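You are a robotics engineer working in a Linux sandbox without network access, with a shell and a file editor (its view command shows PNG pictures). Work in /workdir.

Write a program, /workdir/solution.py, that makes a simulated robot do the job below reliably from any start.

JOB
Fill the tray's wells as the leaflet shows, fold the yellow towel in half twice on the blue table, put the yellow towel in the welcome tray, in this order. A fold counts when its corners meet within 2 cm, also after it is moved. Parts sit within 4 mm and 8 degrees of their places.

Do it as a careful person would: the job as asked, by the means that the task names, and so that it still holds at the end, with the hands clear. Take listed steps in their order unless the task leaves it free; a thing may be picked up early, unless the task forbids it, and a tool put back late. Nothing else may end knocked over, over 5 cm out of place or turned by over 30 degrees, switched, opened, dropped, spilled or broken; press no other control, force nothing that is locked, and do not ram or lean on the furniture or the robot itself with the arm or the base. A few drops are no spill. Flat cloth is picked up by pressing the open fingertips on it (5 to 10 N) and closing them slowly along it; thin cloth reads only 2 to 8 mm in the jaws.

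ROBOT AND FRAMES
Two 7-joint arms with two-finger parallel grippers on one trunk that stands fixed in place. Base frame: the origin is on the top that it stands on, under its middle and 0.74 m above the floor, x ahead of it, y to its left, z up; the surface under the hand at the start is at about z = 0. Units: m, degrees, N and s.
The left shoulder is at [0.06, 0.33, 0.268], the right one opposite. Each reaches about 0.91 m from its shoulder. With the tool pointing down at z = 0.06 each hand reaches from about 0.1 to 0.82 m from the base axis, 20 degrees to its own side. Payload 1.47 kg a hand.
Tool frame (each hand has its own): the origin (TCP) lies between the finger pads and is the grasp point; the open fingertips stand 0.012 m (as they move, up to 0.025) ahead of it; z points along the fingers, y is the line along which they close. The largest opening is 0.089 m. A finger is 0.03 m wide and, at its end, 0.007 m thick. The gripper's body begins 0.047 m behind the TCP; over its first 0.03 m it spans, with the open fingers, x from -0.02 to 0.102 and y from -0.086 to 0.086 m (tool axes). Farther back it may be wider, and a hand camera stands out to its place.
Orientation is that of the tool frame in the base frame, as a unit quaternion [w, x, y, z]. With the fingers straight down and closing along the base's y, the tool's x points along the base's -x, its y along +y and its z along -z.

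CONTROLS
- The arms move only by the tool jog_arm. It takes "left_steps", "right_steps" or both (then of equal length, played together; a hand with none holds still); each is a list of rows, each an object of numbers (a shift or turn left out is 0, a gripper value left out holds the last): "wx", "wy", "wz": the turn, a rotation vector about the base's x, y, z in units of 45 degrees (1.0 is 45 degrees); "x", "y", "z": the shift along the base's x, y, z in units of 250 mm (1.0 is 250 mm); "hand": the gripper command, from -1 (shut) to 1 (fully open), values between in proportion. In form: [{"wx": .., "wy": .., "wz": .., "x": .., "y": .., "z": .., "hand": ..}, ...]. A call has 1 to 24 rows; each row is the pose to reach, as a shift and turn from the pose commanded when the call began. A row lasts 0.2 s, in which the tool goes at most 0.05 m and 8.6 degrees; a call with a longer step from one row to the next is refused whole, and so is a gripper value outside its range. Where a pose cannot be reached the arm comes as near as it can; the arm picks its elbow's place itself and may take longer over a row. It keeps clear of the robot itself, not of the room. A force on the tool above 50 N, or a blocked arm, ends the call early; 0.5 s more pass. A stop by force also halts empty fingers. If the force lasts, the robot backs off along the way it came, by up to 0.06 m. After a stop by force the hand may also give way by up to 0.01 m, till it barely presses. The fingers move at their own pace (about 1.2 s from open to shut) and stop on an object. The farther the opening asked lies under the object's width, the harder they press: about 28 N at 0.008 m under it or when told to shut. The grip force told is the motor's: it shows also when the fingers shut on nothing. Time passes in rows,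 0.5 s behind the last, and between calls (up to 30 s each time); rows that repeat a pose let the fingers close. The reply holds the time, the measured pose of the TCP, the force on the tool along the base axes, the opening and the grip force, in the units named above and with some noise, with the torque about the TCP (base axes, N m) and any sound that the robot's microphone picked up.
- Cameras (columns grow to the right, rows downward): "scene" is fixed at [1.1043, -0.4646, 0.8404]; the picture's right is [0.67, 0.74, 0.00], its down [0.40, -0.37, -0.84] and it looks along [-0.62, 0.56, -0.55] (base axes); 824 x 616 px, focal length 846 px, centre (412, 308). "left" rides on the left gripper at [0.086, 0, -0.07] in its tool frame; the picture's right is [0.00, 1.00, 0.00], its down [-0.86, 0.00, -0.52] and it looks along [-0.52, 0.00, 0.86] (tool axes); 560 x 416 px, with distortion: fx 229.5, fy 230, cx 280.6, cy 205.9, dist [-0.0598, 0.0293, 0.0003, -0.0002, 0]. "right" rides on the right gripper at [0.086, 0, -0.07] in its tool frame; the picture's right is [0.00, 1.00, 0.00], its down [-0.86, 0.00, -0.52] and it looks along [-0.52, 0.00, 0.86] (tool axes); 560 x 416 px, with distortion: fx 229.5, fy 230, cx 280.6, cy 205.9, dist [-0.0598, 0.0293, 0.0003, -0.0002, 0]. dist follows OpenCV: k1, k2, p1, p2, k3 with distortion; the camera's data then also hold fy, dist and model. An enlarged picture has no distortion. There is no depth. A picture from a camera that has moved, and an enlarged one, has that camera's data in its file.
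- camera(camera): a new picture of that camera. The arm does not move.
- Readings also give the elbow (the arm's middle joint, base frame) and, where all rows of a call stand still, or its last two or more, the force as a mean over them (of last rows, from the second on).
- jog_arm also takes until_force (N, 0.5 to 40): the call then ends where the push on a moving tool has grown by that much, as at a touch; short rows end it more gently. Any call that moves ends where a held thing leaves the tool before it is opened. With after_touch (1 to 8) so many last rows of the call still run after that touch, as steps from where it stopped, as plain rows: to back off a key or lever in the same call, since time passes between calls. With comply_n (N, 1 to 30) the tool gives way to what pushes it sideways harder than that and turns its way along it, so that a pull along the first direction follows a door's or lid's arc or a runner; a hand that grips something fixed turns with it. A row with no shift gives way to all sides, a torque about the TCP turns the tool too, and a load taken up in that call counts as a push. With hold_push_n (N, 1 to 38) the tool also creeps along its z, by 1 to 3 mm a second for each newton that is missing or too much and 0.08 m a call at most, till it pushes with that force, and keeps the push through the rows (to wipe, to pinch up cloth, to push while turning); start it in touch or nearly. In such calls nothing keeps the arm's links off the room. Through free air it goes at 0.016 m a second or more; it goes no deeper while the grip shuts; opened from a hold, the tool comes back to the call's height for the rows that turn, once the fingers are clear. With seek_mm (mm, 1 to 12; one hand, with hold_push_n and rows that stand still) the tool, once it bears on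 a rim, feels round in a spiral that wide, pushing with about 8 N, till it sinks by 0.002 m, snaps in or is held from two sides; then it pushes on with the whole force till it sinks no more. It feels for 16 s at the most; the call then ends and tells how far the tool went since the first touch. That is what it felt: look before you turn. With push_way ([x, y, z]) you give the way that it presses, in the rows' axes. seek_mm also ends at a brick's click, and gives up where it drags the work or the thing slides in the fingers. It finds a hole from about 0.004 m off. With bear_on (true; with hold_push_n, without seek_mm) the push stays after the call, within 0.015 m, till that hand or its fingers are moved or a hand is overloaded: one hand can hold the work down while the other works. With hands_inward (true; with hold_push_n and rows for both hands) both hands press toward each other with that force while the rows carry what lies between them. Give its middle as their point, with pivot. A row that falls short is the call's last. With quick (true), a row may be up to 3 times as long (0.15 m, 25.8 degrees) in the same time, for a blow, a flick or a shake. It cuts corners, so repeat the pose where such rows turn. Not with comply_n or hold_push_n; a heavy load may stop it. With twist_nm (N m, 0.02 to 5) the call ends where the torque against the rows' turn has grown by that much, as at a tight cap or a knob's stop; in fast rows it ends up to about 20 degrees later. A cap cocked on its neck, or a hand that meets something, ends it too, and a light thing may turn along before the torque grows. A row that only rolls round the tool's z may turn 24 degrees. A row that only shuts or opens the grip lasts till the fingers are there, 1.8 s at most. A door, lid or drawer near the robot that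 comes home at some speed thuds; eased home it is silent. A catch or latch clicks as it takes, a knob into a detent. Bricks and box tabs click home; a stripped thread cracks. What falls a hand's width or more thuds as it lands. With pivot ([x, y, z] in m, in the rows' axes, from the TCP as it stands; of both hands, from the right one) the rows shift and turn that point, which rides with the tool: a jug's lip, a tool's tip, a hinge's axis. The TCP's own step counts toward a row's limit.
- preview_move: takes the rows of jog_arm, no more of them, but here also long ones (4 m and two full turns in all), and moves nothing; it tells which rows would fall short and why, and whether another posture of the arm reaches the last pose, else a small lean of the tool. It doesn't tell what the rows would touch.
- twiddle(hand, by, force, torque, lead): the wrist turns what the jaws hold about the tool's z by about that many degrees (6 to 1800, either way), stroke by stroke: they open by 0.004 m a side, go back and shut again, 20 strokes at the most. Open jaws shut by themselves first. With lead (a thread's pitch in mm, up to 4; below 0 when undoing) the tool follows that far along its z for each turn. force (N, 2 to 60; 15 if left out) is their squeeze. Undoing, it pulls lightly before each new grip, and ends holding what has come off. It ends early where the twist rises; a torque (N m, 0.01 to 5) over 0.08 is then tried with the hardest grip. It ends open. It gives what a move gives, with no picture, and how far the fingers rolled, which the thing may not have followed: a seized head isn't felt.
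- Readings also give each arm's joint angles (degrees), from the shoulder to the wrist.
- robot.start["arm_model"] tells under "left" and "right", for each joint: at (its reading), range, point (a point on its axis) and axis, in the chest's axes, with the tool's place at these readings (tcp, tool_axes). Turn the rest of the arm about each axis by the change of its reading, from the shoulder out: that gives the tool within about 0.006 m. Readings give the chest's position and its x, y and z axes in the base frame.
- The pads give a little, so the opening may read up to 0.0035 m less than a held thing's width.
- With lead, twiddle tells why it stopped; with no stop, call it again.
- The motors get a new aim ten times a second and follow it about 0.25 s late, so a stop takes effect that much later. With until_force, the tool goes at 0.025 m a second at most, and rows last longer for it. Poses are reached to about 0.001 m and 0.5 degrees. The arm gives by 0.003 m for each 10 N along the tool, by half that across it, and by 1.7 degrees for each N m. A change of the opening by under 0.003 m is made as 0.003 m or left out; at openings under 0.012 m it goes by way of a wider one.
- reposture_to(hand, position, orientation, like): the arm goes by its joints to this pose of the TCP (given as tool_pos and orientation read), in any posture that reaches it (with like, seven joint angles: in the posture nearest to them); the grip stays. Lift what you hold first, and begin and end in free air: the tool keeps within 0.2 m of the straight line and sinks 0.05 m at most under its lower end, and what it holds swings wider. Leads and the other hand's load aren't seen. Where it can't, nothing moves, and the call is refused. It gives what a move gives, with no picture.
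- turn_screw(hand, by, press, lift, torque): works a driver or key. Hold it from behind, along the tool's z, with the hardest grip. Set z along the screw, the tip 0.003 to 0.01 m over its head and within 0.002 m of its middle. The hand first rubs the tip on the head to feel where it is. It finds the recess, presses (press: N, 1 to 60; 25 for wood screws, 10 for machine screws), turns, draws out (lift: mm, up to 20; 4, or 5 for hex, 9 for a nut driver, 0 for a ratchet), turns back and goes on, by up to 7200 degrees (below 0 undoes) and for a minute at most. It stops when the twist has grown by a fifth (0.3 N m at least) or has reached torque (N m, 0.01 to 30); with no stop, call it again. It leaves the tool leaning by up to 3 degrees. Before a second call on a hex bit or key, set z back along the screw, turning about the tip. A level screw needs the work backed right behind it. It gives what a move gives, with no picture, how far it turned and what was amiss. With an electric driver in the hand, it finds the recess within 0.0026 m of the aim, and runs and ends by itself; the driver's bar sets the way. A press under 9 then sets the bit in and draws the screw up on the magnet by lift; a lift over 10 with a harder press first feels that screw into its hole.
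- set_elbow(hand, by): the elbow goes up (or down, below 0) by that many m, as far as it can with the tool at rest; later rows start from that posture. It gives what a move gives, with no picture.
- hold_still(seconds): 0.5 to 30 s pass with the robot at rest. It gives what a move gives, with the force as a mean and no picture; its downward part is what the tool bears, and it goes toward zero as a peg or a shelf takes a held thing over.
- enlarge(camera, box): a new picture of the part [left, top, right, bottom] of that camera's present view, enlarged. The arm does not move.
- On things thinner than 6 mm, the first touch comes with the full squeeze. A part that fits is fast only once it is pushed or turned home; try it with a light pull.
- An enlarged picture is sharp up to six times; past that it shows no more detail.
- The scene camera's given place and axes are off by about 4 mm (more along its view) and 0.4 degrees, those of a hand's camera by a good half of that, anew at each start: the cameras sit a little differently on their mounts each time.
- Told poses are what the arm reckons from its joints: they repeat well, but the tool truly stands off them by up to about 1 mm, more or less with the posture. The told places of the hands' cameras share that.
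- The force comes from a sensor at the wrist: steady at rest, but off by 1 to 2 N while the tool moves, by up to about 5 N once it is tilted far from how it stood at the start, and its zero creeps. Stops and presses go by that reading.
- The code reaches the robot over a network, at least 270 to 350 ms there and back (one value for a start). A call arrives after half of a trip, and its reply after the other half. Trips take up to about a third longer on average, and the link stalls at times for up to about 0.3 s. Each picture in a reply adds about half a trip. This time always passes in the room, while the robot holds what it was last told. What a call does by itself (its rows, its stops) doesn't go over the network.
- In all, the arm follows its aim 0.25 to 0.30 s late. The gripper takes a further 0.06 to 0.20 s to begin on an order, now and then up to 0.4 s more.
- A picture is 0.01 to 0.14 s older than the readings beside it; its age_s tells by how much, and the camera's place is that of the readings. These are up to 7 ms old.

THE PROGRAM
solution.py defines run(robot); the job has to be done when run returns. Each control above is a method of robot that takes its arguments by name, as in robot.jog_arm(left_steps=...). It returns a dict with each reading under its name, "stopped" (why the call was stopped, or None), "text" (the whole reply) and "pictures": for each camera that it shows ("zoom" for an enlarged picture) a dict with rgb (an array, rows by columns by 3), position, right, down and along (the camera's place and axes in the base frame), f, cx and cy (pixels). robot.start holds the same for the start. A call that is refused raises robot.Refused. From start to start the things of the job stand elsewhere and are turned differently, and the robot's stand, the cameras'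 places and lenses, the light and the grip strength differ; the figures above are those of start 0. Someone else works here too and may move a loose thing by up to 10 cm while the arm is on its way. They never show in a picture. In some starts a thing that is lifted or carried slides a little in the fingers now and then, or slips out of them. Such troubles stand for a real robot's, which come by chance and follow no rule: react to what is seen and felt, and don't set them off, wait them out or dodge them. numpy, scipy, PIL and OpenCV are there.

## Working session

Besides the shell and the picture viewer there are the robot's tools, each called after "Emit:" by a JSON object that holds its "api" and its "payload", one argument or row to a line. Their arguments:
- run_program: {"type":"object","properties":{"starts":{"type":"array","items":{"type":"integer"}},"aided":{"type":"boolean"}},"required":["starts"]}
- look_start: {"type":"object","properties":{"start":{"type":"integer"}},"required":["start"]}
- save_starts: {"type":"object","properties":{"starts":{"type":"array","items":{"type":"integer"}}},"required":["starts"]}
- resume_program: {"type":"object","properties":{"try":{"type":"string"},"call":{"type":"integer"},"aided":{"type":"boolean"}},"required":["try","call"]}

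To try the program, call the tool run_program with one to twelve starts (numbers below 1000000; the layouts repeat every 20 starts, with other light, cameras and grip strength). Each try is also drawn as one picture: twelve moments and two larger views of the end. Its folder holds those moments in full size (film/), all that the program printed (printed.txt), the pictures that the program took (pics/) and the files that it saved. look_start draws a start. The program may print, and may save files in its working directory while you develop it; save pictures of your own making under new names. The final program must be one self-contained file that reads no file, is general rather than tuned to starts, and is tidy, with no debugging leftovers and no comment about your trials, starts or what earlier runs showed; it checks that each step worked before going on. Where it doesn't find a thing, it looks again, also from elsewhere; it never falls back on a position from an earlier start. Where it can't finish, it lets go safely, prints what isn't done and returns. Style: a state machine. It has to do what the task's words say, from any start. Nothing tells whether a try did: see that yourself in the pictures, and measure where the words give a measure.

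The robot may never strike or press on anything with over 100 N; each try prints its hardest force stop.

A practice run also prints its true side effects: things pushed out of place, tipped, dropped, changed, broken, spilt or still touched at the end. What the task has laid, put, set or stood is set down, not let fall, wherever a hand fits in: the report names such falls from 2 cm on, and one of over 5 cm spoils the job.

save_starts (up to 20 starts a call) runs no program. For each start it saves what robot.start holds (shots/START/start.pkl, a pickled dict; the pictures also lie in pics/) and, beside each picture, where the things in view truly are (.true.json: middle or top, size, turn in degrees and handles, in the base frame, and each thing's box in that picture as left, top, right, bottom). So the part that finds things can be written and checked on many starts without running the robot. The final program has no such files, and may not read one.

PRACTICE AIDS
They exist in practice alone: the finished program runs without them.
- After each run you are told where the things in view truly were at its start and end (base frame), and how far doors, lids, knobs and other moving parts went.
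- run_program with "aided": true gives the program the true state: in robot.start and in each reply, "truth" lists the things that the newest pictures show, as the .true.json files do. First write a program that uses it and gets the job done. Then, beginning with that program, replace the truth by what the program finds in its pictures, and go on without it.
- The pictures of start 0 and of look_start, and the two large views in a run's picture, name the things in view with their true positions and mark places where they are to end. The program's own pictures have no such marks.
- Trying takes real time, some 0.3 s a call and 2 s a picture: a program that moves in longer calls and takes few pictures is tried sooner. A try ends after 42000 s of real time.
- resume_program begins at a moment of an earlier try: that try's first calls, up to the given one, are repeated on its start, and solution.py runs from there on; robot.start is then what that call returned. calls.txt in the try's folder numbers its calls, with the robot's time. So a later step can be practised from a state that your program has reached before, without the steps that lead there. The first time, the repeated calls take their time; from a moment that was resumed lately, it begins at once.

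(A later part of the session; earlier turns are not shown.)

```bash
cd /workdir/dev; cat p1_motion.py
```

```text
import copy
import enum
import itertools
from collections import Counter, namedtuple

import cv2
import numpy as np
from scipy import ndimage
from scipy.optimize import least_squares
from scipy.spatial import ConvexHull
from scipy.spatial.transform import Rotation

# ----------------------------------------------------------------------------
# Geometry
# ----------------------------------------------------------------------------

HANDS = ("left", "right")
OTHER = {"left": "right", "right": "left"}
SIDE = {"left": 1.0, "right": -1.0}
SHOULDER = {"left": np.array([0.06, 0.33]), "right": np.array([0.06, -0.33])}
FULL_OPENING = 0.089
ELBOW_MIN_X = -0.03          # farther back, the elbow would meet the wall
AMPLE = 0.008                # the margin of a posture that is sure to work
UP = np.array([0.0, 0.0, 1.0])

Pose = namedtuple("Pose", "p R")


class Setback(Exception):
    """A step did not work; the state machine looks again and retries."""


class OutOfReach(Setback):
    """An arm cannot make a move."""


def wrap(angle, period=360.0):
    return (angle + period / 2) % period - period / 2


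def heading(v):
    return float(np.degrees(np.arctan2(v[1], v[0])))


def direction(angle):
    return np.array([np.cos(np.radians(angle)), np.sin(np.radians(angle))])


def unit(v):
    return np.asarray(v, float) / max(np.linalg.norm(v), 1e-12)


def at(xy, z):
    return np.array([xy[0], xy[1], z], float)


def turn(vector):
    """Rotation matrix of a rotation vector in degrees."""
    return Rotation.from_rotvec(vector, degrees=True).as_matrix()


def turn_between(R0, R1):
    """Rotation vector (degrees) that takes orientation R0 to R1."""
    return Rotation.from_matrix(R1 @ R0.T).as_rotvec(degrees=True)


def orientation_of(quaternion):
    w, x, y, z = quaternion
    return Rotation.from_quat([x, y, z, w]).as_matrix()


def downward(yaw, pitch=0.0, roll=0.0):
    """Fingers down, the camera side (tool x) toward yaw; pitch swings the tips to that side."""
    c, s = direction(yaw)
    level = np.array([[c, s, 0.0], [s, -c, 0.0], [0.0, 0.0, -1.0]])
    return level @ turn([0.0, pitch, 0.0]) @ turn([roll, 0.0, 0.0])


PARKED = {"left": Pose(np.array([0.43, 0.58, 0.32]), downward(0.0)),
          "right": Pose(np.array([0.33, -0.62, 0.32]), downward(-45.0))}


def compose(a, b):
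    return Pose(a.p + a.R @ b.p, a.R @ b.R)


def inverse(a):
    return Pose(-a.R.T @ a.p, a.R.T)


def placed(pose, points):
    return pose.p + np.asarray(points) @ pose.R.T


def standing(p, yaw):
    return Pose(np.asarray(p, float), turn([0.0, 0.0, yaw]))


def raised(pose, by):
    return Pose(pose.p + by * UP, pose.R)


def azimuth(hand, p):
    return heading(np.asarray(p)[:2] - SHOULDER[hand])


def tip_reach(opening):
    """How far the fingertips stand ahead of the TCP at this opening."""
    sine = -0.151 + opening / 0.11
    return 0.025 - 0.055 * (0.9885 - np.sqrt(1 - sine ** 2))


def rows_between(a, b, step, swing=7.5):
    angle = np.linalg.norm(turn_between(a.R, b.R))
    return max(1, int(np.ceil(max(np.linalg.norm(b.p - a.p) / step, angle / swing))))


def line(a, b, step=0.04, rows=None):
    """Poses along the straight way from a to b, without a."""
    rows = rows or rows_between(a, b, step)
    spin = turn_between(a.R, b.R)
    return [Pose(a.p + (b.p - a.p) * k / rows, turn(spin * k / rows) @ a.R) for k in range(1, rows + 1)]


def polyline(poses, step=0.04):
    return [pose for a, b in zip(poses, poses[1:]) for pose in line(a, b, step)]


def arc(hand, a, b, wide=False):
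    """A way from a to b round the shoulder that never winds the wrist past its stop.

    It keeps back from the table's front, unless it is to go wide round the arm's base.
    """
    def polar(pose):
        lean = Rotation.align_vectors([pose.R[:, 2]], [-UP])[0]
        angle = azimuth(hand, pose.p)
        wrist = wrap(heading(lean.inv().apply(pose.R[:, 0])) - angle)
        radius = np.linalg.norm(pose.p[:2] - SHOULDER[hand])
        return np.array([angle, radius, pose.p[2], wrist, *lean.as_rotvec(degrees=True)])

    first, last = polar(a), polar(b)
    swing = abs(last[0] - first[0])

    def pose_at(u):
        c = first + (last - first) * u
        radius = c[1] + max(0.0, (0.42 if wide else 0.33) - c[1]) * min(1.0, 4 * u, 4 * (1 - u)) * (swing > 25.0 or wide)
        if not wide:
            front = max(0.41, a.p[0] - swing * u / 200.0, b.p[0] - swing * (1 - u) / 200.0)
            radius = min(radius, (front - SHOULDER[hand][0]) / max(direction(c[0])[0], 0.1))
        return Pose(at(SHOULDER[hand] + radius * direction(c[0]), c[2]), turn(c[4:]) @ downward(c[0] + c[3]))

    fine = [pose_at(u) for u in np.linspace(0, 1, 41)]
    effort = [max(np.linalg.norm(n.p - m.p) / 0.045, np.linalg.norm(turn_between(m.R, n.R)) / 7.5, 1e-6)
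              for m, n in zip(fine, fine[1:])]
    total = np.concatenate([[0.0], np.cumsum(effort)])
    marks = np.linspace(0, total[-1], int(np.ceil(total[-1])) + 1)[1:]
    return [pose_at(u) for u in np.interp(marks, total, np.linspace(0, 1, 41))]


def staging(hand, pose):
    """A free pose on the way to or from this one, where the arm can change its posture."""
    angle = azimuth(hand, pose.p)
    free = SIDE[hand] * np.clip(SIDE[hand] * angle, -25.0, 45.0)
    return Pose(at(SHOULDER[hand] + 0.44 * direction(free), max(pose.p[2], 0.26)), turn([0.0, 0.0, free - angle]) @ pose.R)


def way_in(hand, path):
    free = staging(hand, path[0])
    return [free] + arc(hand, free, path[0]) + path[1:]


# ----------------------------------------------------------------------------
# Arms
# ----------------------------------------------------------------------------

# Balls (x, y, z, radius; tool frame) that cover the gripper's body, its camera and the wrist.
HAND_BALLS = np.array([[0.0, 0.0, -0.085, 0.04], [0.0, 0.0, -0.14, 0.047], [0.0, 0.0, -0.2, 0.048],
                       [0.0, 0.0, -0.255, 0.052], [0.078, 0.0, -0.072, 0.026], [-0.038, 0.0, -0.11, 0.028],
                       [0.0, 0.052, -0.062, 0.024], [0.0, -0.052, -0.062, 0.024]])
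FINGER_BALLS = np.array([[0.0, 0.038, -0.013, 0.03], [0.0, -0.038, -0.013, 0.03]])
# The cylinders round the arms' bases that the robot keeps its hands out of.
GUARDS = np.array([[*SHOULDER[hand], 0.078, 0.32] for hand in HANDS])


def pillar_gaps(points, pillars):
    """Distances of points from upright cylinders (x, y, radius, top) that stand on the table."""
    across = np.linalg.norm(points[..., None, :2] - pillars[:, :2], axis=-1) - pillars[:, 2]
    above = points[..., None, 2] - pillars[:, 3]
    return np.where(above > 0, np.hypot(np.maximum(across, 0.0), above), across).min(-1)


def furniture_gaps(points):
    """Distances of points from the table, the wall, the arms' bases, the camera post and the leaflet."""
    x, y, z = np.moveaxis(points, -1, 0)
    feet = np.array([[0.02, 0.0, 0.043, 0.1], [*SHOULDER["left"], 0.052, 0.32], [*SHOULDER["right"], 0.052, 0.32],
                     [*SHOULDER["left"], 0.066, 0.012], [*SHOULDER["right"], 0.066, 0.012]])
    post = np.hypot(x - 0.018 + 0.16 * z, y) - 0.017
    leaflet = np.maximum(0.834 * (x - 0.047) + 0.551 * z, 0.39 - y)
    return np.min([z, x + 0.17, pillar_gaps(points, feet), post, leaflet], 0)


class ArmModel:
    """Foresees an arm's joints along a path, for many postures at once."""

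    def __init__(self, hand, model, chest):
        self.hand = hand
        self.zero = np.array(model["at"])
        self.limits = np.array(model["range"])
        self.points = np.array(model["point"]) + chest
        self.axes = np.array([unit(axis) for axis in model["axis"]])
        self.tcp = np.array(model["tcp"]) + chest
        self.tool = Rotation.from_matrix(np.array(model["tool_axes"]).T).as_matrix()
        self.cross = np.array([np.cross(np.eye(3), axis) for axis in self.axes])
        self.neighbour = None    # the balls that cover the other arm

    def forward(self, q):
        """Joint points, joint axes, TCP and tool orientation for postures q (n by 7)."""
        angles = np.radians(q - self.zero)[:, :, None, None]
        spins = np.eye(3) + np.sin(angles) * self.cross + (1 - np.cos(angles)) * (self.cross @ self.cross)
        R, shift = np.tile(np.eye(3), (len(q), 1, 1)), np.zeros((len(q), 3))
        points, axes = [], []
        for j in range(7):
            points.append(R @ self.points[j] + shift)
            axes.append(R @ self.axes[j])
            R = R @ spins[:, j]
            shift = points[-1] - R @ self.points[j]
        return np.stack(points, 1), np.stack(axes, 1), R @ self.tcp + shift, R @ self.tool

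    def solve(self, q, pose, rounds=2, keep_first=False):
        """Least joint motion from q toward the pose, as the arm itself moves; also the miss."""
        q = q.copy()
        for done in range(rounds + 1):
            points, axes, tcp, R = self.forward(q)
            error = np.hstack([pose.p - tcp, Rotation.from_matrix(pose.R @ R.transpose(0, 2, 1)).as_rotvec()])
            if done == rounds:
                return q, np.linalg.norm(error * [1, 1, 1, 0.1, 0.1, 0.1], axis=1)
            Jt = np.concatenate([np.cross(axes, tcp[:, None] - points), axes], 2)
            if keep_first:
                Jt[:, 0] = 0.0
            gram = Jt.transpose(0, 2, 1) @ Jt + 1e-6 * np.eye(6)
            step = np.degrees(Jt @ np.linalg.solve(gram, error[..., None]))[..., 0]
            q += step / np.maximum(1.0, np.abs(step).max(1, keepdims=True) / 25.0)

    def balls(self, q):
        """Centres and radii of balls that cover the hand, the forearm and the upper arm, and the elbow."""
        points, axes, tcp, R = self.forward(q)
        shoulder, elbow, wrist = points[:, None, 1], points[:, None, 3], points[:, None, 5]
        hand = np.vstack([FINGER_BALLS, HAND_BALLS])
        centres = [tcp[:, None] + hand[:, :3] @ R.transpose(0, 2, 1),
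                   wrist + SIDE[self.hand] * np.arange(0.0, 0.31, 0.06)[:, None] * axes[:, None, 4],
                   elbow + np.linspace(0.0, 0.8, 5)[:, None] * (shoulder - elbow),
                   shoulder + np.array([[-0.07], [0.07]]) * axes[:, None, 1]]
        return np.hstack(centres), np.concatenate([hand[:, 3], [0.058] * 6, [0.08] * 5, [0.05] * 2]), points

    def margin(self, q):
        """Room (m) left to the furniture, the other arm and the joint stops; below 0 there is none."""
        centres, radii, points = self.balls(q)
        elbow, hand, lower = points[:, 3], slice(0, 10), slice(2, 16)
        room = 2 * (furniture_gaps(centres[:, lower]) - radii[lower]).min(1) - 0.012
        others, other_radii = self.neighbour
        apart = (np.linalg.norm(centres[:, :, None] - others, axis=3) - radii[:, None] - other_radii).min((1, 2))
        guard = np.minimum((pillar_gaps(centres[:, hand], GUARDS) - radii[hand]).min(1), apart - 0.025)
        wall = np.minimum(elbow[:, 0] - ELBOW_MIN_X, points[:, 2, 0] - ELBOW_MIN_X + 0.04)
        post = np.hypot(elbow[:, 0] - 0.02 + 0.16 * elbow[:, 2], elbow[:, 1]) - 0.085
        stops = np.minimum(q - self.limits[:, 0], self.limits[:, 1] - q).min(1)
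        stretch = q[:, 3] - 32.0
        height = elbow[:, 2] - np.where(elbow[:, 1] > 0.4, 0.38, 0.28)
        return np.min([room, AMPLE + 0.4 * guard, wall, post, height, (stops - 1.5) * 0.004, stretch * 0.002], 0)

    def postures(self, pose):
        """Elbow-up postures that reach the pose, with the elbow swung to various sides."""
        sign = -SIDE[self.hand]
        toward = azimuth(self.hand, pose.p - 0.25 * pose.R[:, 2])
        swings = np.arange(-105.0, 106.0, 15.0)
        q = np.zeros((len(swings), 7))
        q[:] = [0.0, -15.0, 0.0, 115.0, 0.0, 70.0, -sign * wrap(heading(pose.R[:, 1]) + 90.0 - toward)]
        q[:, 0], q[:, 2] = sign * (toward + swings), -sign * swings * 0.8
        q, miss = self.solve(q, pose, rounds=14, keep_first=True)
        q[:, 6] = wrap(q[:, 6])
        return q[(miss < 0.001) & (self.margin(q) > 0) & (np.abs(q[:, 4]) < 120) & (q[:, 5] > 5)]

    def trace(self, q, path):
        """The postures at the end of a jogged path and the least margin on the way."""
        margin = np.full(len(q), 1.0)
        for pose in path:
            q, miss = self.solve(q, pose)
            margin = np.minimum(margin, np.where(miss < 0.004, self.margin(q), -1.0))
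        return q, margin

    def good_postures(self, path, near, spare=0.0):
        """The postures at path[0] from which the rest can be jogged, the safest first."""
        q = self.postures(path[0])
        if not len(q):
            return q
        margin = np.minimum(self.margin(q), self.trace(q, path[1:])[1])
        merit = np.minimum(margin, 0.04) - 5e-5 * np.abs(q - near).sum(1) - 1e-4 * np.abs(q[:, 4])
        return q[[k for k in np.argsort(-merit) if margin[k] > spare]]

    def halfway(self, q0, q1):
        """The posture half way between two, with the tool brought up to their height."""
        _, _, (a, middle, b), turns = self.forward(np.linspace(q0, q1, 3))
        return self.solve((q0 + q1)[None] / 2, Pose(at(middle, max(middle[2], (a[2] + b[2]) / 2)), turns[1]), rounds=6)[0][0]

    def joint_route(self, q0, q1):
        """Postures to pass on a joint move from q0 to q1 that stays high and off the wall, or None."""
        allowed = min(0.0, self.margin(q0[None])[0]) - 0.004
        ends = self.forward(np.array([q0, q1]))[2]
        floor = max(min(0.19, ends[0, 2] - 0.005), ends[:, 2].min() - 0.06)
        toward = np.mean([azimuth(self.hand, p) for p in ends])
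        stretched = np.array([-SIDE[self.hand] * toward, 5.0, 0.0, 85.0, 0.0, 90.0, (q0[6] + q1[6]) / 2])

        def leg(a, b, splits):
            q = np.linspace(a, b, 17)
            tcp = self.forward(q)[2]
            if (self.margin(q).min() >= allowed and tcp[:, 2].min() >= max(floor, tcp[[0, -1], 2].min() - 0.035)
                    and np.linalg.norm(tcp - np.linspace(tcp[0], tcp[-1], 17), axis=1).max() <= 0.15):
                return [b]
            return via(a, self.halfway(a, b), b, splits - 1) if splits else None

        def via(a, middle, b, splits):
            first = leg(a, middle, splits)
            second = first and leg(middle, b, splits)
            return second and first + second

        return leg(q0, q1, 1) or via(q0, stretched, q1, 1) or via(q0, stretched, q1, 2)


class Body:
    """The robot's controls, in base-frame poses and openings."""

    def __init__(self, robot):
        self.robot = robot
        self.state = robot.start
        chest = np.array(robot.start["chest position"])
        self.arms = {hand: ArmModel(hand, robot.start["arm_model"][hand], chest) for hand in HANDS}
        self.side_by_side = False    # while the hands move together, only the other arm's shoulder is in the way

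    def is_parked(self, hand):
        return np.linalg.norm(self.pose(hand).p - PARKED[hand].p) < 0.02

    def arm(self, hand, alone=False):
        """The hand's arm model, with the other arm where it is now. Of an arm that will move, only the shoulder counts."""
        centres, radii, _ = self.arms[OTHER[hand]].balls(self.joints(OTHER[hand])[None])
        will_move = self.side_by_side or (alone and not self.is_parked(OTHER[hand]))
        some = slice(-2, None) if will_move else slice(None)
        self.arms[hand].neighbour = centres[0, some], radii[some]
        return self.arms[hand]

    def call(self, control, **arguments):
        try:
            reply = getattr(self.robot, control)(**arguments)
        except self.robot.Refused as refusal:
            raise OutOfReach(f"{control} was refused: {refusal}") from None
        if "left_tool_pos" in reply:
            self.state = reply
        return reply

    def pose(self, hand):
        return Pose(np.array(self.state[hand + "_tool_pos"]), orientation_of(self.state[hand + "_orientation"]))

    def joints(self, hand):
        return np.array(self.state[hand + "_joint angles"])

    def opening(self, hand):
        return self.state[hand + "_opening"]

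    def grip_force(self, hand):
        return self.state[hand + "_grasp_force"]

    def force(self, hand):
        return np.array(self.state[hand + "_ft_force"])

    def rows(self, hand, path, opening=None, here=None):
        here, rows = here or self.pose(hand), []
        for pose in path:
            values = np.concatenate([(pose.p - here.p) / 0.25, turn_between(here.R, pose.R) / 45.0])
            rows.append(dict(zip(("x", "y", "z", "wx", "wy", "wz"), values.tolist())))
            if opening is not None:
                rows[-1]["hand"] = self.grip_value(opening)
        return rows

    @staticmethod
    def grip_value(opening):
        return float(np.clip(2 * opening / FULL_OPENING - 1, -1, 1))

    def jog(self, paths, opening=None, step=0.048, **options):
        """Plays the hands' paths together, in rows no longer than `step`. True if an until_force touch ended them."""
        fine = {hand: [self.pose(hand)] for hand in paths}
        for k in range(max(map(len, paths.values()))):
            aims = {hand: path[min(k, len(path) - 1)] for hand, path in paths.items()}
            rows = max(rows_between(fine[hand][-1], pose, step, 8.0) for hand, pose in aims.items())
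            for hand, pose in aims.items():
                fine[hand] += line(fine[hand][-1], pose, rows=rows)
        for first in range(1, max(map(len, fine.values())), 24):
            parts = {hand: path[first:first + 24] for hand, path in fine.items()}
            steps = {hand + "_steps": self.rows(hand, part, opening, fine[hand][first - 1]) for hand, part in parts.items()}
            stopped = self.call("jog_arm", **steps, **options)["stopped"]
            if stopped and "until_force" in options and "as was asked" in stopped:
                return True
            if stopped:
                raise Setback(stopped.split(";")[0])
            for hand, part in parts.items():
                if np.linalg.norm(self.pose(hand).p - part[-1].p) > 0.012:
                    raise OutOfReach(f"the {hand} hand fell short of its aim")
        return False

    def move(self, targets, opening=None, step=0.04, **options):
        """Straight moves of one or both hands that end together."""
        return self.jog({hand: [pose] for hand, pose in targets.items()}, opening, step, **options)

    def shifted(self, hand, shift):
        here = self.pose(hand)
        return Pose(here.p + shift, here.R)

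    def grip(self, hands, opening):
        self.call("jog_arm", **{hand + "_steps": [{"hand": self.grip_value(opening)}] for hand in hands})

    def can_do(self, hand, path, spare=AMPLE):
        """Whether the arm can come in to path[0] and jog the rest in one posture, once the other is out of the way."""
        return len(self.arm(hand, alone=True).good_postures(way_in(hand, path), self.joints(hand), spare)) > 0

    def can_jog(self, hand, path, ask=True):
        """Whether the arm can jog this path from its present posture."""
        arm, q = self.arm(hand), self.joints(hand)[None]
        if arm.trace(q, path)[1][0] < min(0.0, arm.margin(q)[0] - 0.003):
            return False
        if not ask or self.side_by_side:
            return True
        some = [path[k] for k in np.unique(np.linspace(0, len(path) - 1, 24).round().astype(int))]
        reply = self.call("preview_move", **{hand + "_steps": self.rows(hand, some)})
        return "fall short" not in reply["text"]

    def route(self, hand, plan):
        """A path to plan[0] that leaves the arm fit for the rest of the plan; it may change its posture first."""
        for wide in (False, True):
            path = arc(hand, self.pose(hand), plan[0], wide)
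            if self.can_jog(hand, path + plan):
                return path
        way, tried = way_in(hand, plan), []
        for goal in self.arm(hand).good_postures(way, self.joints(hand)):
            if len(tried) < 4 and all(np.abs(goal - other).max() > 25.0 for other in tried):
                tried.append(goal)
                if self.reposture(hand, goal) and self.can_jog(hand, way):
                    return way[:len(way) - len(plan) + 1]
        raise OutOfReach(f"the {hand} arm has no safe way there")

    def travel(self, plans, opening=None):
        """Takes each hand through free air to plan[0], in a posture fit for the rest of its plan."""
        self.jog({hand: self.route(hand, plan) for hand, plan in plans.items()}, opening)

    def come_clear(self, hand):
        """Jogs toward a free place, as far as the present posture allows."""
        here = self.pose(hand)
        free = staging(hand, here)
        if np.linalg.norm(here.p - free.p) < 0.1 and here.p[2] > 0.2:
            return
        above = Pose(at(here.p, free.p[2]), here.R)
        ways = [arc(hand, here, free), line(here, above) + arc(hand, above, free)]
        parts = [way[:n] for way in ways for n in range(1, len(way) + 1) if self.can_jog(hand, way[:n], ask=False)]
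        if parts:
            self.jog({hand: max(parts, key=lambda part: 3 * part[-1].p[2] - np.linalg.norm(part[-1].p - free.p))})

    def reposture(self, hand, goal):
        """Goes by the joints to this posture, from a free place. True if it got there."""
        self.come_clear(hand)
        arm = self.arm(hand)
        route, splits = arm.joint_route(self.joints(hand), goal), 3
        if route is None:
            return False
        while route:
            _, _, (p,), (R,) = arm.forward(route[0][None])
            x, y, z, w = Rotation.from_matrix(R).as_quat().tolist()
            try:
                reply = self.call("reposture_to", hand=hand, position=p.tolist(), orientation=[w, x, y, z], like=route[0].tolist())
            except OutOfReach:
                if not splits:
                    return False
                route, splits = [(self.joints(hand) + route[0]) / 2] + route, splits - 1
                continue
            if reply["stopped"]:
                raise Setback(reply["stopped"].split(";")[0])
            route.pop(0)
        return True
```

```bash
cd /workdir/dev; cat p2_view.py; cat dbg.py; cat dat.py; cat t44.py; cat mm.py; cat lg
```

```text
from p1_motion import *
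#<
# ----------------------------------------------------------------------------
# Pictures
# ----------------------------------------------------------------------------

TABLE_FRONT = 0.51
CAMERA_IN_TOOL = np.array([0.086, 0.0, -0.07])


class Grid:
    """A raster on a level plane: columns along u, rows along v (u turned left)."""

    def __init__(self, middle, size, cell, angle=0.0):
        self.cell = cell
        self.axes = np.array([direction(angle), direction(angle + 90.0)])
        self.shape = (int(size[1] / cell) + 1, int(size[0] / cell) + 1)
        self.origin = np.asarray(middle, float)[:2] - (np.array(self.shape[::-1]) - 1) * cell / 2 @ self.axes

    def to_xy(self, cells):
        return self.origin + np.asarray(cells, float) * self.cell @ self.axes

    def to_cell(self, xy):
        return (np.asarray(xy, float)[..., :2] - self.origin) @ self.axes.T / self.cell

    def points(self, z):
        xy = self.to_xy(np.stack(np.meshgrid(np.arange(self.shape[1]), np.arange(self.shape[0])), -1))
        return np.dstack([xy, np.full(self.shape, z)])

    def read(self, raster, xy):
        cells = self.to_cell(xy)
        return ndimage.map_coordinates(raster.astype(np.float32), [cells[..., 1], cells[..., 0]], order=1)


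class View:
    """A picture with its camera. Colours are told relative to the table's blue."""

    def __init__(self, picture, mount=None, usual_table_colour=(108.0, 131.0, 151.0)):
        self.told_position = np.array(picture["position"], float)
        told = np.array([picture["right"], picture["down"], picture["along"]], float)
        self.told_axes = Rotation.from_matrix(told).as_matrix()
        self.focal = np.array([picture["f"], picture.get("fy", picture["f"])])
        self.centre = np.array([picture["cx"], picture["cy"]])
        self.dist = picture.get("dist")
        self.remount(np.zeros(6) if mount is None else mount)
        self.rgb = cv2.GaussianBlur(picture["rgb"].astype(np.float32), (0, 0), 0.7) + 4.0
        self.size = np.array(self.rgb.shape[1::-1])
        self.table_colour = self.find_table_colour(usual_table_colour)
        self.shades = (self.rgb / self.table_colour.mean()).astype(np.float32)
        red, green, blue = np.moveaxis(np.log(self.rgb / self.table_colour), 2, 0)
        # warmth, greenness and lightness; all three are 0 on the table
        self.tones = np.dstack([red - blue, green - (red + blue) / 2, (red + green + blue) / 3]).astype(np.float32)
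        self.likeness = {}

    def colour(self, *names):
        """For each pixel, how well it fits any of these colours."""
        if names not in self.likeness:
            self.likeness[names] = np.max([COLOURS[name](*np.moveaxis(self.tones, 2, 0)) for name in names], 0)
        return self.likeness[names]

    def remount(self, mount):
        """Corrects the told camera place by a shift (m) and a turn (degrees) in its own axes."""
        self.position = self.told_position + mount[:3] @ self.told_axes
        self.axes = turn(mount[3:]) @ self.told_axes

    def find_table_colour(self, usual):
        spots = Grid((0.25, 0.25), (0.5, 1.2), 0.008).points(0.0).reshape(-1, 3)
        colours = self.sample(self.rgb, spots[self.sees(spots)])
        colours = colours[(colours[:, 2] > 1.1 * colours[:, 0]) & (colours[:, 2] > 50)]
        return np.median(colours, 0) if len(colours) > 20 else np.array(usual)

    def project(self, points):
        local = (np.asarray(points, float) - self.position) @ self.axes.T
        plane = local[..., :2] / np.maximum(local[..., 2:], 1e-3)
        if self.dist is not None:
            k1, k2, p1, p2, k3 = self.dist
            x, y = plane[..., 0], plane[..., 1]
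            r = np.minimum(x * x + y * y, 4.0)
            plane = np.stack([x * k + 2 * p1 * x * y + p2 * (r + 2 * x * x),
                              y * k + p1 * (r + 2 * y * y) + 2 * p2 * x * y], -1)
        return plane * self.focal + self.centre - 0.5

    def rays(self, pixels):
        plane = (np.asarray(pixels, float) + 0.5 - self.centre) / self.focal
        if self.dist is not None:
            plane = cv2.undistortPoints(plane.reshape(-1, 1, 2), np.eye(3), np.array(self.dist, float)).reshape(plane.shape)
        return np.concatenate([plane, np.ones(plane.shape[:-1] + (1,))], -1) @ self.axes

    def on_level(self, pixels, z):
        rays = self.rays(pixels)
        return self.position + rays * ((z - self.position[2]) / np.minimum(rays[..., 2:], -1e-3))

    def sees(self, points, border=2):
        pixels = self.project(points)
        ahead = (np.asarray(points) - self.position) @ self.axes[2] > 0.02
        return ahead & np.all((pixels >= border) & (pixels <= self.size - 1 - border), -1)

    @staticmethod
    def read(image, pixels):
        flat = np.clip(pixels, -1e4, 1e4).astype(np.float32).reshape(-1, 2)
        padded = np.zeros((-(-max(len(flat), 1) // 1024) * 1024, 2), np.float32)
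        padded[:len(flat)] = flat
        values = cv2.remap(image, padded.reshape(-1, 1024, 2), None, cv2.INTER_LINEAR, borderMode=cv2.BORDER_REPLICATE)
        return values.reshape(len(padded), -1)[:len(flat)].reshape(pixels.shape[:-1] + image.shape[2:])

    def sample(self, image, points):
        return self.read(image, self.project(points))


def ramp(values, zero, one):
    return np.clip((values - zero) / (one - zero), 0.0, 1.0)


def band(values, low, high, soft):
    return ramp(values, low - soft, low) * ramp(values, high + soft, high)


# How well a pixel's warmth w, greenness g and lightness l fit each colour, from 0 to 1.
COLOURS = {
    "blue": lambda w, g, l: ramp(w, 0.3, 0.2) * band(g - 0.3 * np.minimum(w, 0) + 0.05 * np.maximum(l, 0), 0.052, 0.2, 0.025),
    "hollow": lambda w, g, l: COLOURS["blue"](w, g, l) * ramp(l, 0.2, -0.1),
    "green": lambda w, g, l: ramp(g, 0.18, 0.27) * ramp(w, 0.75, 0.6),
    "orange": lambda w, g, l: ramp(w, 1.15, 1.35) * ramp(g, 0.18, 0.11),
    "pink": lambda w, g, l: ramp(g, -0.075, -0.115) * band(w, 0.38, 0.68, 0.12),
    "brown": lambda w, g, l: ramp(g, 0.0, -0.04) * band(w, 0.85, 1.3, 0.2) * ramp(l, 0.2, 0.0),
    "label": lambda w, g, l: band(g, -0.07, 0.03, 0.04) * band(w, 0.33, 0.6, 0.12),
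    "white": lambda w, g, l: COLOURS["label"](w, g, l) * ramp(l, -0.5, 0.0),
    "oak": lambda w, g, l: band(w, 0.75, 1.6, 0.15) * band(g, -0.01, 0.11, 0.04),
    "yellow": lambda w, g, l: ramp(w, 0.6, 0.8) * ramp(g - 0.07 * w, 0.04, 0.08),
    "stripe": lambda w, g, l: band(w, 0.27, 0.7, 0.08) * band(g, -0.06, 0.2, 0.03) * ramp(l, -0.45, -0.25),
    "black": lambda w, g, l: ramp(l, -0.8, -1.0) * band(w, 0.1, 0.7, 0.1),
}


def disc(radius):
    return cv2.getStructuringElement(cv2.MORPH_ELLIPSE, (2 * int(radius) + 1,) * 2)


def largest_blob(mask):
    count, labels, stats, _ = cv2.connectedComponentsWithStats(mask.astype(np.uint8))
    if count < 2:
        return np.zeros(mask.shape, bool)
    return labels == 1 + np.argmax(stats[1:, cv2.CC_STAT_AREA])
import time, numpy as np, pickle, json, os
class Spy:
    """dev wrapper: logs every call to log.txt, keeps truth"""
    def __init__(s,robot):
        s._r=robot; s.start=robot.start; s.Refused=robot.Refused; s.t0=time.time(); s.f=open('log.txt','w'); s.truth={}; s.n=0; s.last=robot.start; s._tr(robot.start); s.lastpic=None
    def _tr(s,r):
        for t in r.get('truth') or []: s.truth[t['name']]=t
    def thing(s,n): return next(t for k,t in s.truth.items() if n in k)
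    def log(s,*a): print(*a,file=s.f,flush=True)
    def __getattr__(s,name):
        def f(**k):
            s.n+=1
            d={a:(len(v) if a.endswith('steps') else v) for a,v in k.items() if a not in('like','orientation','position')}
            try: r=getattr(s._r,name)(**k)
            except s.Refused as e: s.log(s.n,name,d,'REFUSED',e); raise
            s._tr(r); x=''
            if 'left_tool_pos' in r:
                s.last=r
                for h in ('left','right'):
                    if h+'_steps' in k or k.get('hand')==h: x+=f" |{h[0]} {r[h+'_tool_pos']} o={r[h+'_opening']} F={r[h+'_ft_force']} e={r[h+'_elbow'][0]:.2f}"
            ex=[l[:150] for l in r['text'].split('\n') if any(w in l for w in ['reach','sound','heard','short','stopped','first touch','hardest'])]
            s.log(f"{s.n} t={s.last['t']:.0f}/{time.time()-s.t0:.0f}",name,d,x,*ex)
            if r.get('pictures') and r.get('truth'):
                import glob
                fs=sorted(glob.glob('pics/*.png'))
                if fs: json.dump(r['truth'],open(fs[-1].replace('.png','.true.json'),'w'))
            if s.corner_zoom and name=='camera' and k['camera']!='scene': s.zoom_corner(k['camera'],r)
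            if s.watch and name=='jog_arm': s.zoom(s.last[s.watch+'_tool_pos'])
            return r
        return f
    corner_zoom=False
    def zoom_corner(s,cam,r):
        from p2_view import View
        try: C=np.array(s.thing('towel')['own_corners'])
        except StopIteration: return
        v=View(r['pictures'][cam]); d=np.linalg.norm(C-v.position,axis=1); p=C[d<d.min()+0.05].mean(0)
        if d.min()<0.26 and v.sees(p,30):
            c=np.clip(v.project(p),[72,54],[488,362]); s.enlarge(camera=cam,box=[int(c[0]-72),int(c[1]-54),int(c[0]+72),int(c[1]+54)])
    watch=None; scene=None; half=0.15
    def zoom(s,p,half=None):
        from p2_view import View
        if s.scene is None: s.scene=View(s.camera(camera='scene')['pictures']['scene'])
        v=s.scene; p=np.array(p)-[0,0,0.03]; c=v.project(p); h=(half or s.half)*v.focal[0]/np.linalg.norm(p-v.position)
        c=np.clip(c,[h*4/3,h],[824-h*4/3,616-h])
        s.enlarge(camera='scene',box=[int(c[0]-h*4/3),int(c[1]-h),int(c[0]+h*4/3),int(c[1]+h)])
        try: s.log('[C',(np.array(s.thing('towel')['own_corners'])*1000).round().astype(int).tolist())
        except StopIteration: pass
    def towel(s,m='',cam='scene',show=True):
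        s.camera(camera=cam); t=s.thing('towel'); C=np.array(t['own_corners'])
        msg=f"[{s.last['t']:.0f}/{time.time()-s.t0:.0f}] {m} C={(C*1000).round().astype(int).tolist()} open={t['lies_open']} top={t['top_z']} o={s.last['left_opening']},{s.last['right_opening']}"
        s.log(msg)
        if show: print(msg,flush=True)
        return C
from tl import *
import re
def notes(run='011',kind=None,name=None):
    out=[]
    for d in sorted(glob.glob(f'/workdir/runs/{run}_*'),key=lambda d:int(d.split('start')[1])):
        fs=[f for f in sorted(glob.glob(d+'/pics/*.png')) if not os.path.basename(f).startswith('000')]; k=-1
        for l in open(d+'/log.txt'):
            w=l.split()
            if len(w)>2 and w[2] in('camera','enlarge'): k+=1
            if w[0]=='#' and (kind is None or w[1]==kind) and (name is None or w[2]==name):
                if k<len(fs): out.append((int(d.split('start')[1]),w[1],w[2],fs[k]))
    return out
def tru(f):
    p=f.replace('.png','.true.json')
    return json.load(open(p)) if os.path.exists(p) else []
def thing(f,n): return next((t for t in tru(f) if n in t['name']),None)
from p3c_find import *
PN={p.name:p for p in PARTS}
def tpose(f,n):
    t=thing(f,n)
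    return None if t is None else standing(at(t['centre'],0 if n=='oak' else t['centre'][2]-PN[n].height/2),t['yaw'])
def view_of(f,mount=None):
    if 'zoom' in f:
        fs=sorted(glob.glob(os.path.dirname(f)+'/*.png')); return View(pic(f),mount,View(pic(fs[fs.index(f)-1])).table_colour)
    return View(pic(f),mount)
def tool_of(v):
    A=np.array([[0,1,0],[-0.857,0,-0.515],[-0.515,0,0.857]]); R=v.told_axes.T@Rotation.from_matrix(A).as_matrix(); return Pose(v.told_position-R@CAMERA_IN_TOOL,R)
def draw(v,items,scale=3,box=None):
    im=np.clip(v.rgb,0,255).astype(np.uint8)[...,::-1]; P=[v.project(placed(pose,sk(v,pose)[0])) for sk,pose in items]
    if box is None:
        c=(P[0].min(0)+P[0].max(0))/2; h=int(187/scale); box=np.array([c[0]-h,c[1]-h,c[0]+h,c[1]+h]).round().astype(int)
    M=np.array([[scale,0,-box[0]*scale],[0,scale,-box[1]*scale]],float); im=cv2.warpAffine(np.ascontiguousarray(im),M,(int((box[2]-box[0])*scale),int((box[3]-box[1])*scale)),flags=cv2.INTER_CUBIC)
    for p,c in zip(P,[(0,0,255),(255,0,255),(0,255,255)]*3):
        for q in p: cv2.circle(im,tuple(((q-box[:2])*scale*8).round().astype(int).tolist()),6,c,-1,cv2.LINE_AA,3)
    return im
MO=pickle.load(open('/workdir/dev/mounts2.pkl','rb'))
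S12=(0,2,4,5,6,8,9,10,11,12,14,17)
def cam_of(f): return 'left' if 'left' in os.path.basename(f) or 'zoom' in f else 'right' if 'right' in os.path.basename(f) else 'scene'
def mview(s,f): return view_of(f,MO.get((s,cam_of(f))))
def survey_files(s): return [x for x in sorted(glob.glob(f'/workdir/runs/011_start{s}/pics/*.png')) if '000' not in os.path.basename(x)][:4]
from t27 import *
from p7_towel import *
def overviews(run,s):
    d=f'/workdir/runs/{run}_start{s}'; fs=[f for f in sorted(glob.glob(d+'/pics/*.png')) if not os.path.basename(f).startswith('000')]; k=-1; out=[]; st=None
    for l in open(d+'/log.txt'):
        w=l.split()
        if w[0]=='#': st=w[1]; cur=[]
        if len(w)>2 and w[2] in('camera','enlarge'):
            k+=1
            if w[2]=='camera' and st=='VIEW_TOWEL':
                cur.append(fs[k])
                if len(cur)==2: out.append(cur)
    return out
def top(fl,fr,s,size=(0.56,0.84),cell=0.002):
    g=Grid((0.31,0.03),size,cell); V=[view_of(fl,mounts_for(s)),view_of(fr)]
    a,b=topview(V[0],g,ticks=0),topview(V[1],g,ticks=0); Y=g.points(0)[...,1]; im=np.where((Y>0.0)[...,None],a,b).copy()
    o=Outline(V); t=thing(fr,'towel') or thing(fl,'towel')
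    P=lambda p:tuple(int(round(c)) for c in g.to_cell(p))
    for c in o.corners: cv2.circle(im,P(c.p),4,(0,int(255*c.quality),0) if c.quality>0.25 else (0,0,0),1,cv2.LINE_AA)
    H=hanging_pairs(o)
    if H: cv2.line(im,P(H[0][0].p),P(H[0][1].p),(255,0,255),1,cv2.LINE_AA)
    im=np.ascontiguousarray(im.transpose(1,0,2))
    if t:
        for i,c in enumerate(t['own_corners']): cv2.putText(im,str(i),(P(c[:2])[1]-4,P(c[:2])[0]+5),0,0.5,(0,0,255),1,cv2.LINE_AA)
    cv2.putText(im,f"s{s} {os.path.basename(fl)[:3]} {t and t['lies_open']}",(3,14),0,0.45,(255,255,255),1,cv2.LINE_AA)
    return im
if __name__=='__main__':
    ims=[]
    for a in sys.argv[2:]:
        s,sl=(a.split('/')+[':'])[:2]
        ims+=[top(*p,int(s)) for p in eval(f'overviews(sys.argv[1],int(s))[{sl}]')]
    show(ims,4)
import sys,glob,cv2,numpy as np,os
cols=int(sys.argv[1]); fs=[]
for a in sys.argv[2:]:
    run,pat,sl=(a.split('/')+['',':'])[:3]; sl=sl or ':'
    for d in (sorted(glob.glob(f'/workdir/runs/{run}*'),key=lambda d:int(d.split('start')[1])) if run!='last' else sorted(glob.glob('/workdir/runs/*'))[-1:]):
        f=[f for f in sorted(glob.glob(d+'/pics/*.png')) if not os.path.basename(f).startswith('000') and any(p in os.path.basename(f) for p in pat.split(','))]
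        try: x=eval('f['+sl+']')
        except IndexError: continue
        fs+=x if isinstance(x,list) else [x]
w=int(os.environ.get('W',1600))//cols; h=w*3//4; ims=[]
for f in fs:
    im=cv2.resize(cv2.imread(f),(w,h),interpolation=cv2.INTER_AREA); cv2.putText(im,f.split('/')[3].replace('_start','s')+' '+os.path.basename(f)[:-4],(4,16),0,0.5,(0,0,255),1); ims.append(im)
while len(ims)%cols: ims.append(np.zeros_like(ims[0]))
cv2.imwrite('/workdir/view/a.jpg',np.vstack([np.hstack(ims[i:i+cols]) for i in range(0,len(ims),cols)]),[1,88]); print(len(fs))
#!/bin/bash
d=$(ls -d /workdir/runs/${1:-*}* | tail -1)
grep -vE "camera|^\[" $d/log.txt | sed -E "s/hardest press[^N]*N//; s/'(left|right)_steps': /\1/g; s/stopped in row ([0-9]+) \(([a-z]+) hand\)/STOP \1 \2/; s/the force on the tool changed.*//; s/jog_arm //" | cut -c1-${2:-230}
```

```bash
cd /workdir/dev; for d in /workdir/runs/037_start*; do echo $d; grep -vE "^(app|tak|sur)" $d/printed.txt | cut -c1-200 | head -30; done | head -150; python3 t44.py 037 2 4 7 13 >/dev/null 2>&1; ls /workdir/view
```

```text
/workdir/runs/037_start0
SEAT: reposture_to was refused: it found no way there; nothing moved
SEAT: reposture_to was refused: it found no way there; nothing moved
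SEAT: reposture_to was refused: it found no way there; nothing moved
171 VOWE o0.25 >SPRE
186 VOWE o0.60 >SPRE
202 VOWE o0.63 >SPRE
217 VOWE o0.61 >SPRE
232 VOWE o0.65 >SPRE
247 VOWE o0.60 >SPRE
262 VOWE o0.56 >DRAW
276 VOWE o0.66 >SPRE
291 VOWE o0.64 >SPRE
308 VOWE o0.77 >FIRS
strip: 0.513 by 0.158, fill 0.94
338 CSTR strip 467,-230,9 456,259,9 462,251,3 459,-249,5 >SECO
packet: 0.260 by 0.171, fill 0.90
358 CPAC SPREAD 19 0,0,3 -5,9,9 10,-3,13 3,-3,20 >STOW
packet: 0.250 by 0.229, fill 0.72
385 CSTO SPREAD 27 0,0,9 -20,3,11 5,-2,13 -21,4,18 >DONE
end DONE call 385 t 729 real 4056
/workdir/runs/037_start10
TAKE: the left arm has no safe way there
123 VOWE o0.26 >SPRE
138 VOWE o0.50 >SPRE
154 VOWE o0.64 >SPRE
169 VOWE o0.67 >SPRE
184 VOWE o0.65 >SPRE
199 VOWE o0.62 >SPRE
214 VOWE o0.47 >DRAW
228 VOWE o0.68 >SPRE
243 VOWE o0.53 >SPRE
260 VOWE o0.68 >FIRS
strip: 0.513 by 0.159, fill 0.93
290 CSTR strip 454,-271,9 425,220,10 430,213,3 454,-285,4 >SECO
packet: 0.258 by 0.162, fill 0.93
310 CPAC SPREAD 10 0,0,3 -1,8,9 -3,5,15 -8,6,23 >STOW
STOW: the tray was not seen under the towel
RECOVER: the left hand fell short of its aim
RECOVER: the left hand fell short of its aim
RECOVER: the left hand fell short of its aim
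RECOVER: the left hand fell short of its aim
end RECOVER call 348 t 636 real 4065
/workdir/runs/037_start12
SEAT: the left arm has no safe way there
SEAT: the left arm has no safe way there
SEAT: the left arm has no safe way there
SEAT: the left arm has no safe way there
SEAT: the left arm has no safe way there
SEAT: the left arm has no safe way there
GIVEUP the soap could not be put into its well
end CHOOSE call 287 t 588 real 1671
/workdir/runs/037_start13
133 VOWE o0.25 >SPRE
148 VOWE o0.52 >SPRE
164 VOWE o0.34 >SPRE
181 VOWE o0.45 >SPRE
196 VOWE o0.74 >FIRS
strip: 0.512 by 0.161, fill 0.93
226 CSTR strip 451,-253,4 461,247,3 457,253,9 451,-239,9 >SECO
packet: 0.257 by 0.170, fill 0.91
248 CPAC SPREAD 8 0,0,3 -3,7,8 3,1,12 -3,0,21 >STOW
packet: 0.258 by 0.167, fill 0.89
274 CSTO SPREAD 22 0,0,9 -9,12,13 12,6,16 5,8,28 >DONE
end DONE call 274 t 506 real 2600
/workdir/runs/037_start2
SEAT: the left hand fell short of its aim
141 VOWE o0.26 >SPRE
157 VOWE o0.46 >SPRE
172 VOWE o0.44 >SPRE
SPREAD: the towel has been moved
180 VOWE o0.44 >SPRE
196 VOWE o0.56 >SPRE
SPREAD: the left arm has no safe way there
202 VOWE o0.56 >SPRE
217 VOWE o0.40 >SPRE
232 VOWE o0.44 >DRAW
255 VOWE o0.46 >SPRE
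270 VOWE o0.55 >SPRE
285 VOWE o0.67 >FIRS
strip: 0.509 by 0.163, fill 0.93
315 CSTR strip 459,-230,9 443,261,8 448,253,3 459,-246,6 >SECO
packet: 0.258 by 0.170, fill 0.92
339 CPAC SPREAD 9 0,0,3 -5,8,8 -1,1,15 -8,3,23 >STOW
packet: 0.272 by 0.160, fill 0.93
371 CSTO SPREAD 16 0,0,9 9,7,9 6,14,19 5,15,25 >DONE
end DONE call 371 t 689 real 4054
/workdir/runs/037_start3
TAKE: the left arm has no safe way there
TAKE: the right arm has no safe way there
TAKE: the right arm has no safe way there
TAKE: the right arm has no safe way there
TAKE: the left arm has no safe way there
TAKE: the right arm has no safe way there
GIVEUP the tumbler was not found
end SEARCH call 410 t 708 real 2002
/workdir/runs/037_start4
142 VOWE o0.25 >SPRE
158 VOWE o0.51 >SPRE
173 VOWE o0.72 >FIRS
strip: 0.509 by 0.162, fill 0.94
203 CSTR strip 430,-250,3 448,248,3 447,254,8 428,-236,9 >SECO
packet: 0.255 by 0.166, fill 0.92
222 CPAC SPREAD 9 0,0,3 0,5,8 5,4,14 0,-4,33 >STOW
packet: 0.247 by 0.162, fill 0.92
245 CSTO SPREAD 12 0,0,9 5,10,11 12,2,15 9,-1,34 >DONE
end DONE call 245 t 441 real 2195
/workdir/runs/037_start5
GIVEUP the tumbler could not be put into its well
end CHOOSE call 207 t 330 real 869
/workdir/runs/037_start6
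120 VOWE o0.26 >SPRE
SPREAD: the towel has been moved
129 VOWE o0.26 >SPRE
SPREAD: the towel has been moved
137 VOWE o0.26 >SPRE
152 VOWE o0.56 >SPRE
168 VOWE o0.75 >FIRS
strip: 0.513 by 0.158, fill 0.92
198 CSTR strip 417,-254,3 471,240,3 466,246,9 440,-244,16 >SECO
packet: 0.259 by 0.166, fill 0.90
217 CPAC SPREAD 31 0,0,3 -5,8,9 4,-4,13 17,-14,27 >STOW
packet: 0.260 by 0.165, fill 0.91
229 CPAC SPREAD 31 0,0,3 -5,8,9 4,-4,13 17,-14,27 >STOW
packet: 0.260 by 0.165, fill 0.91
241 CPAC SPREAD 31 0,0,3 -5,8,9 4,-4,13 17,-14,27 >STOW
packet: 0.260 by 0.165, fill 0.91
253 CPAC SPREAD 31 0,0,3 -5,8,9 4,-4,13 17,-14,27 >STOW
packet: 0.260 by 0.166, fill 0.91
265 CPAC SPREAD 31 0,0,3 -5,8,9 4,-4,13 17,-14,27 >STOW
packet: 0.260 by 0.165, fill 0.91
277 CPAC SPREAD 31 0,0,3 -5,8,9 4,-4,13 17,-14,27 >STOW
packet: 0.260 by 0.165, fill 0.91
289 CPAC SPREAD 31 0,0,3 -5,8,9 4,-4,13 17,-14,27 >STOW
packet: 0.259 by 0.166, fill 0.91
301 CPAC SPREAD 31 0,0,3 -5,8,9 4,-4,13 17,-14,27 >STOW
packet: 0.259 by 0.165, fill 0.91
313 CPAC SPREAD 31 0,0,3 -5,8,9 4,-4,13 17,-14,27 >STOW
packet: 0.260 by 0.165, fill 0.91
325 CPAC SPREAD 31 0,0,3 -5,8,9 4,-4,13 17,-14,27 >STOW
packet: 0.260 by 0.165, fill 0.91
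/workdir/runs/037_start7
SEAT: stopped in row 4 (left hand): the held thing left the tool
TAKE: stopped in row 8 (left hand): the held thing left the tool
SEAT: stopped (left hand): the held thing left the tool
353 VOWE o0.26 >SPRE
368 VOWE o0.53 >SPRE
384 VOWE o0.60 >SPRE
399 VOWE o0.60 >SPRE
414 VOWE o0.57 >SPRE
a.jpg
all.txt
b.jpg
m0.jpg
m1.jpg
m2.jpg
m3.jpg
```

View /workdir/start0/pics/000_scene.png

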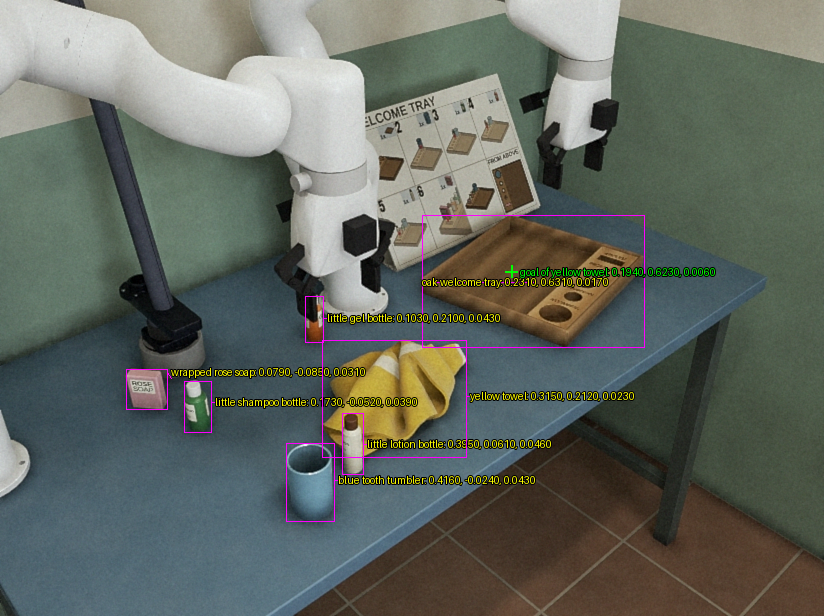

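View /workdir/view/a.jpg

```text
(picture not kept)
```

```bash
cd /workdir/dev; for s in 0 13 2 4 7; do ls /workdir/runs/037_start$s/pics/*.png | tail -14 | xargs -n1 basename | tr '\n' ' '; echo; done; tail -12 /workdir/runs/037_start7/printed.txt; W=1680 python3 mm.py 5 037_start0/left,zoom/-10: 037_start13/left,zoom/-10: 037_start4/left,zoom/-10: 
```

```text
385_zoom.png 386_right.png 387_zoom.png 394_left.png 404_left.png 407_left.png 408_zoom.png 411_left.png 412_zoom.png 422_left.png 423_zoom.png 428_left.png 429_zoom.png 436_left.png 
263_zoom.png 264_right.png 265_zoom.png 275_left.png 284_left.png 287_left.png 288_zoom.png 295_left.png 296_zoom.png 303_left.png 304_zoom.png 310_left.png 311_zoom.png 316_left.png 
382_left.png 385_left.png 386_zoom.png 389_left.png 390_zoom.png 400_left.png 401_zoom.png 404_left.png 405_zoom.png 408_left.png 409_zoom.png 415_left.png 416_zoom.png 419_left.png 
240_right.png 241_zoom.png 246_left.png 256_left.png 257_zoom.png 260_left.png 261_zoom.png 264_left.png 265_zoom.png 275_left.png 276_zoom.png 281_left.png 282_zoom.png 285_left.png 
606_zoom.png 607_right.png 608_zoom.png 617_left.png 626_left.png 627_zoom.png 630_left.png 631_zoom.png 639_left.png 640_zoom.png 649_left.png 650_zoom.png 655_left.png 656_zoom.png 
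430 VOWE o0.37 >SPRE
445 VOWE o0.49 >DRAW
459 VOWE o0.47 >SPRE
474 VOWE o0.62 >SPRE
490 VOWE o0.55 >SPRE
507 VOWE o0.79 >SPRE
522 VOWE o0.80 >FIRS
strip: 0.506 by 0.164, fill 0.93
552 CSTR strip 453,-250,3 458,249,3 458,253,9 452,-239,11 >SECO
packet: 0.259 by 0.175, fill 0.89
575 CPAC SPREAD 13 0,0,3 0,5,9 -3,0,15 -4,-7,31 >STOW
end CHECK_STOWED call 599 t 1140 real 5726
30
```

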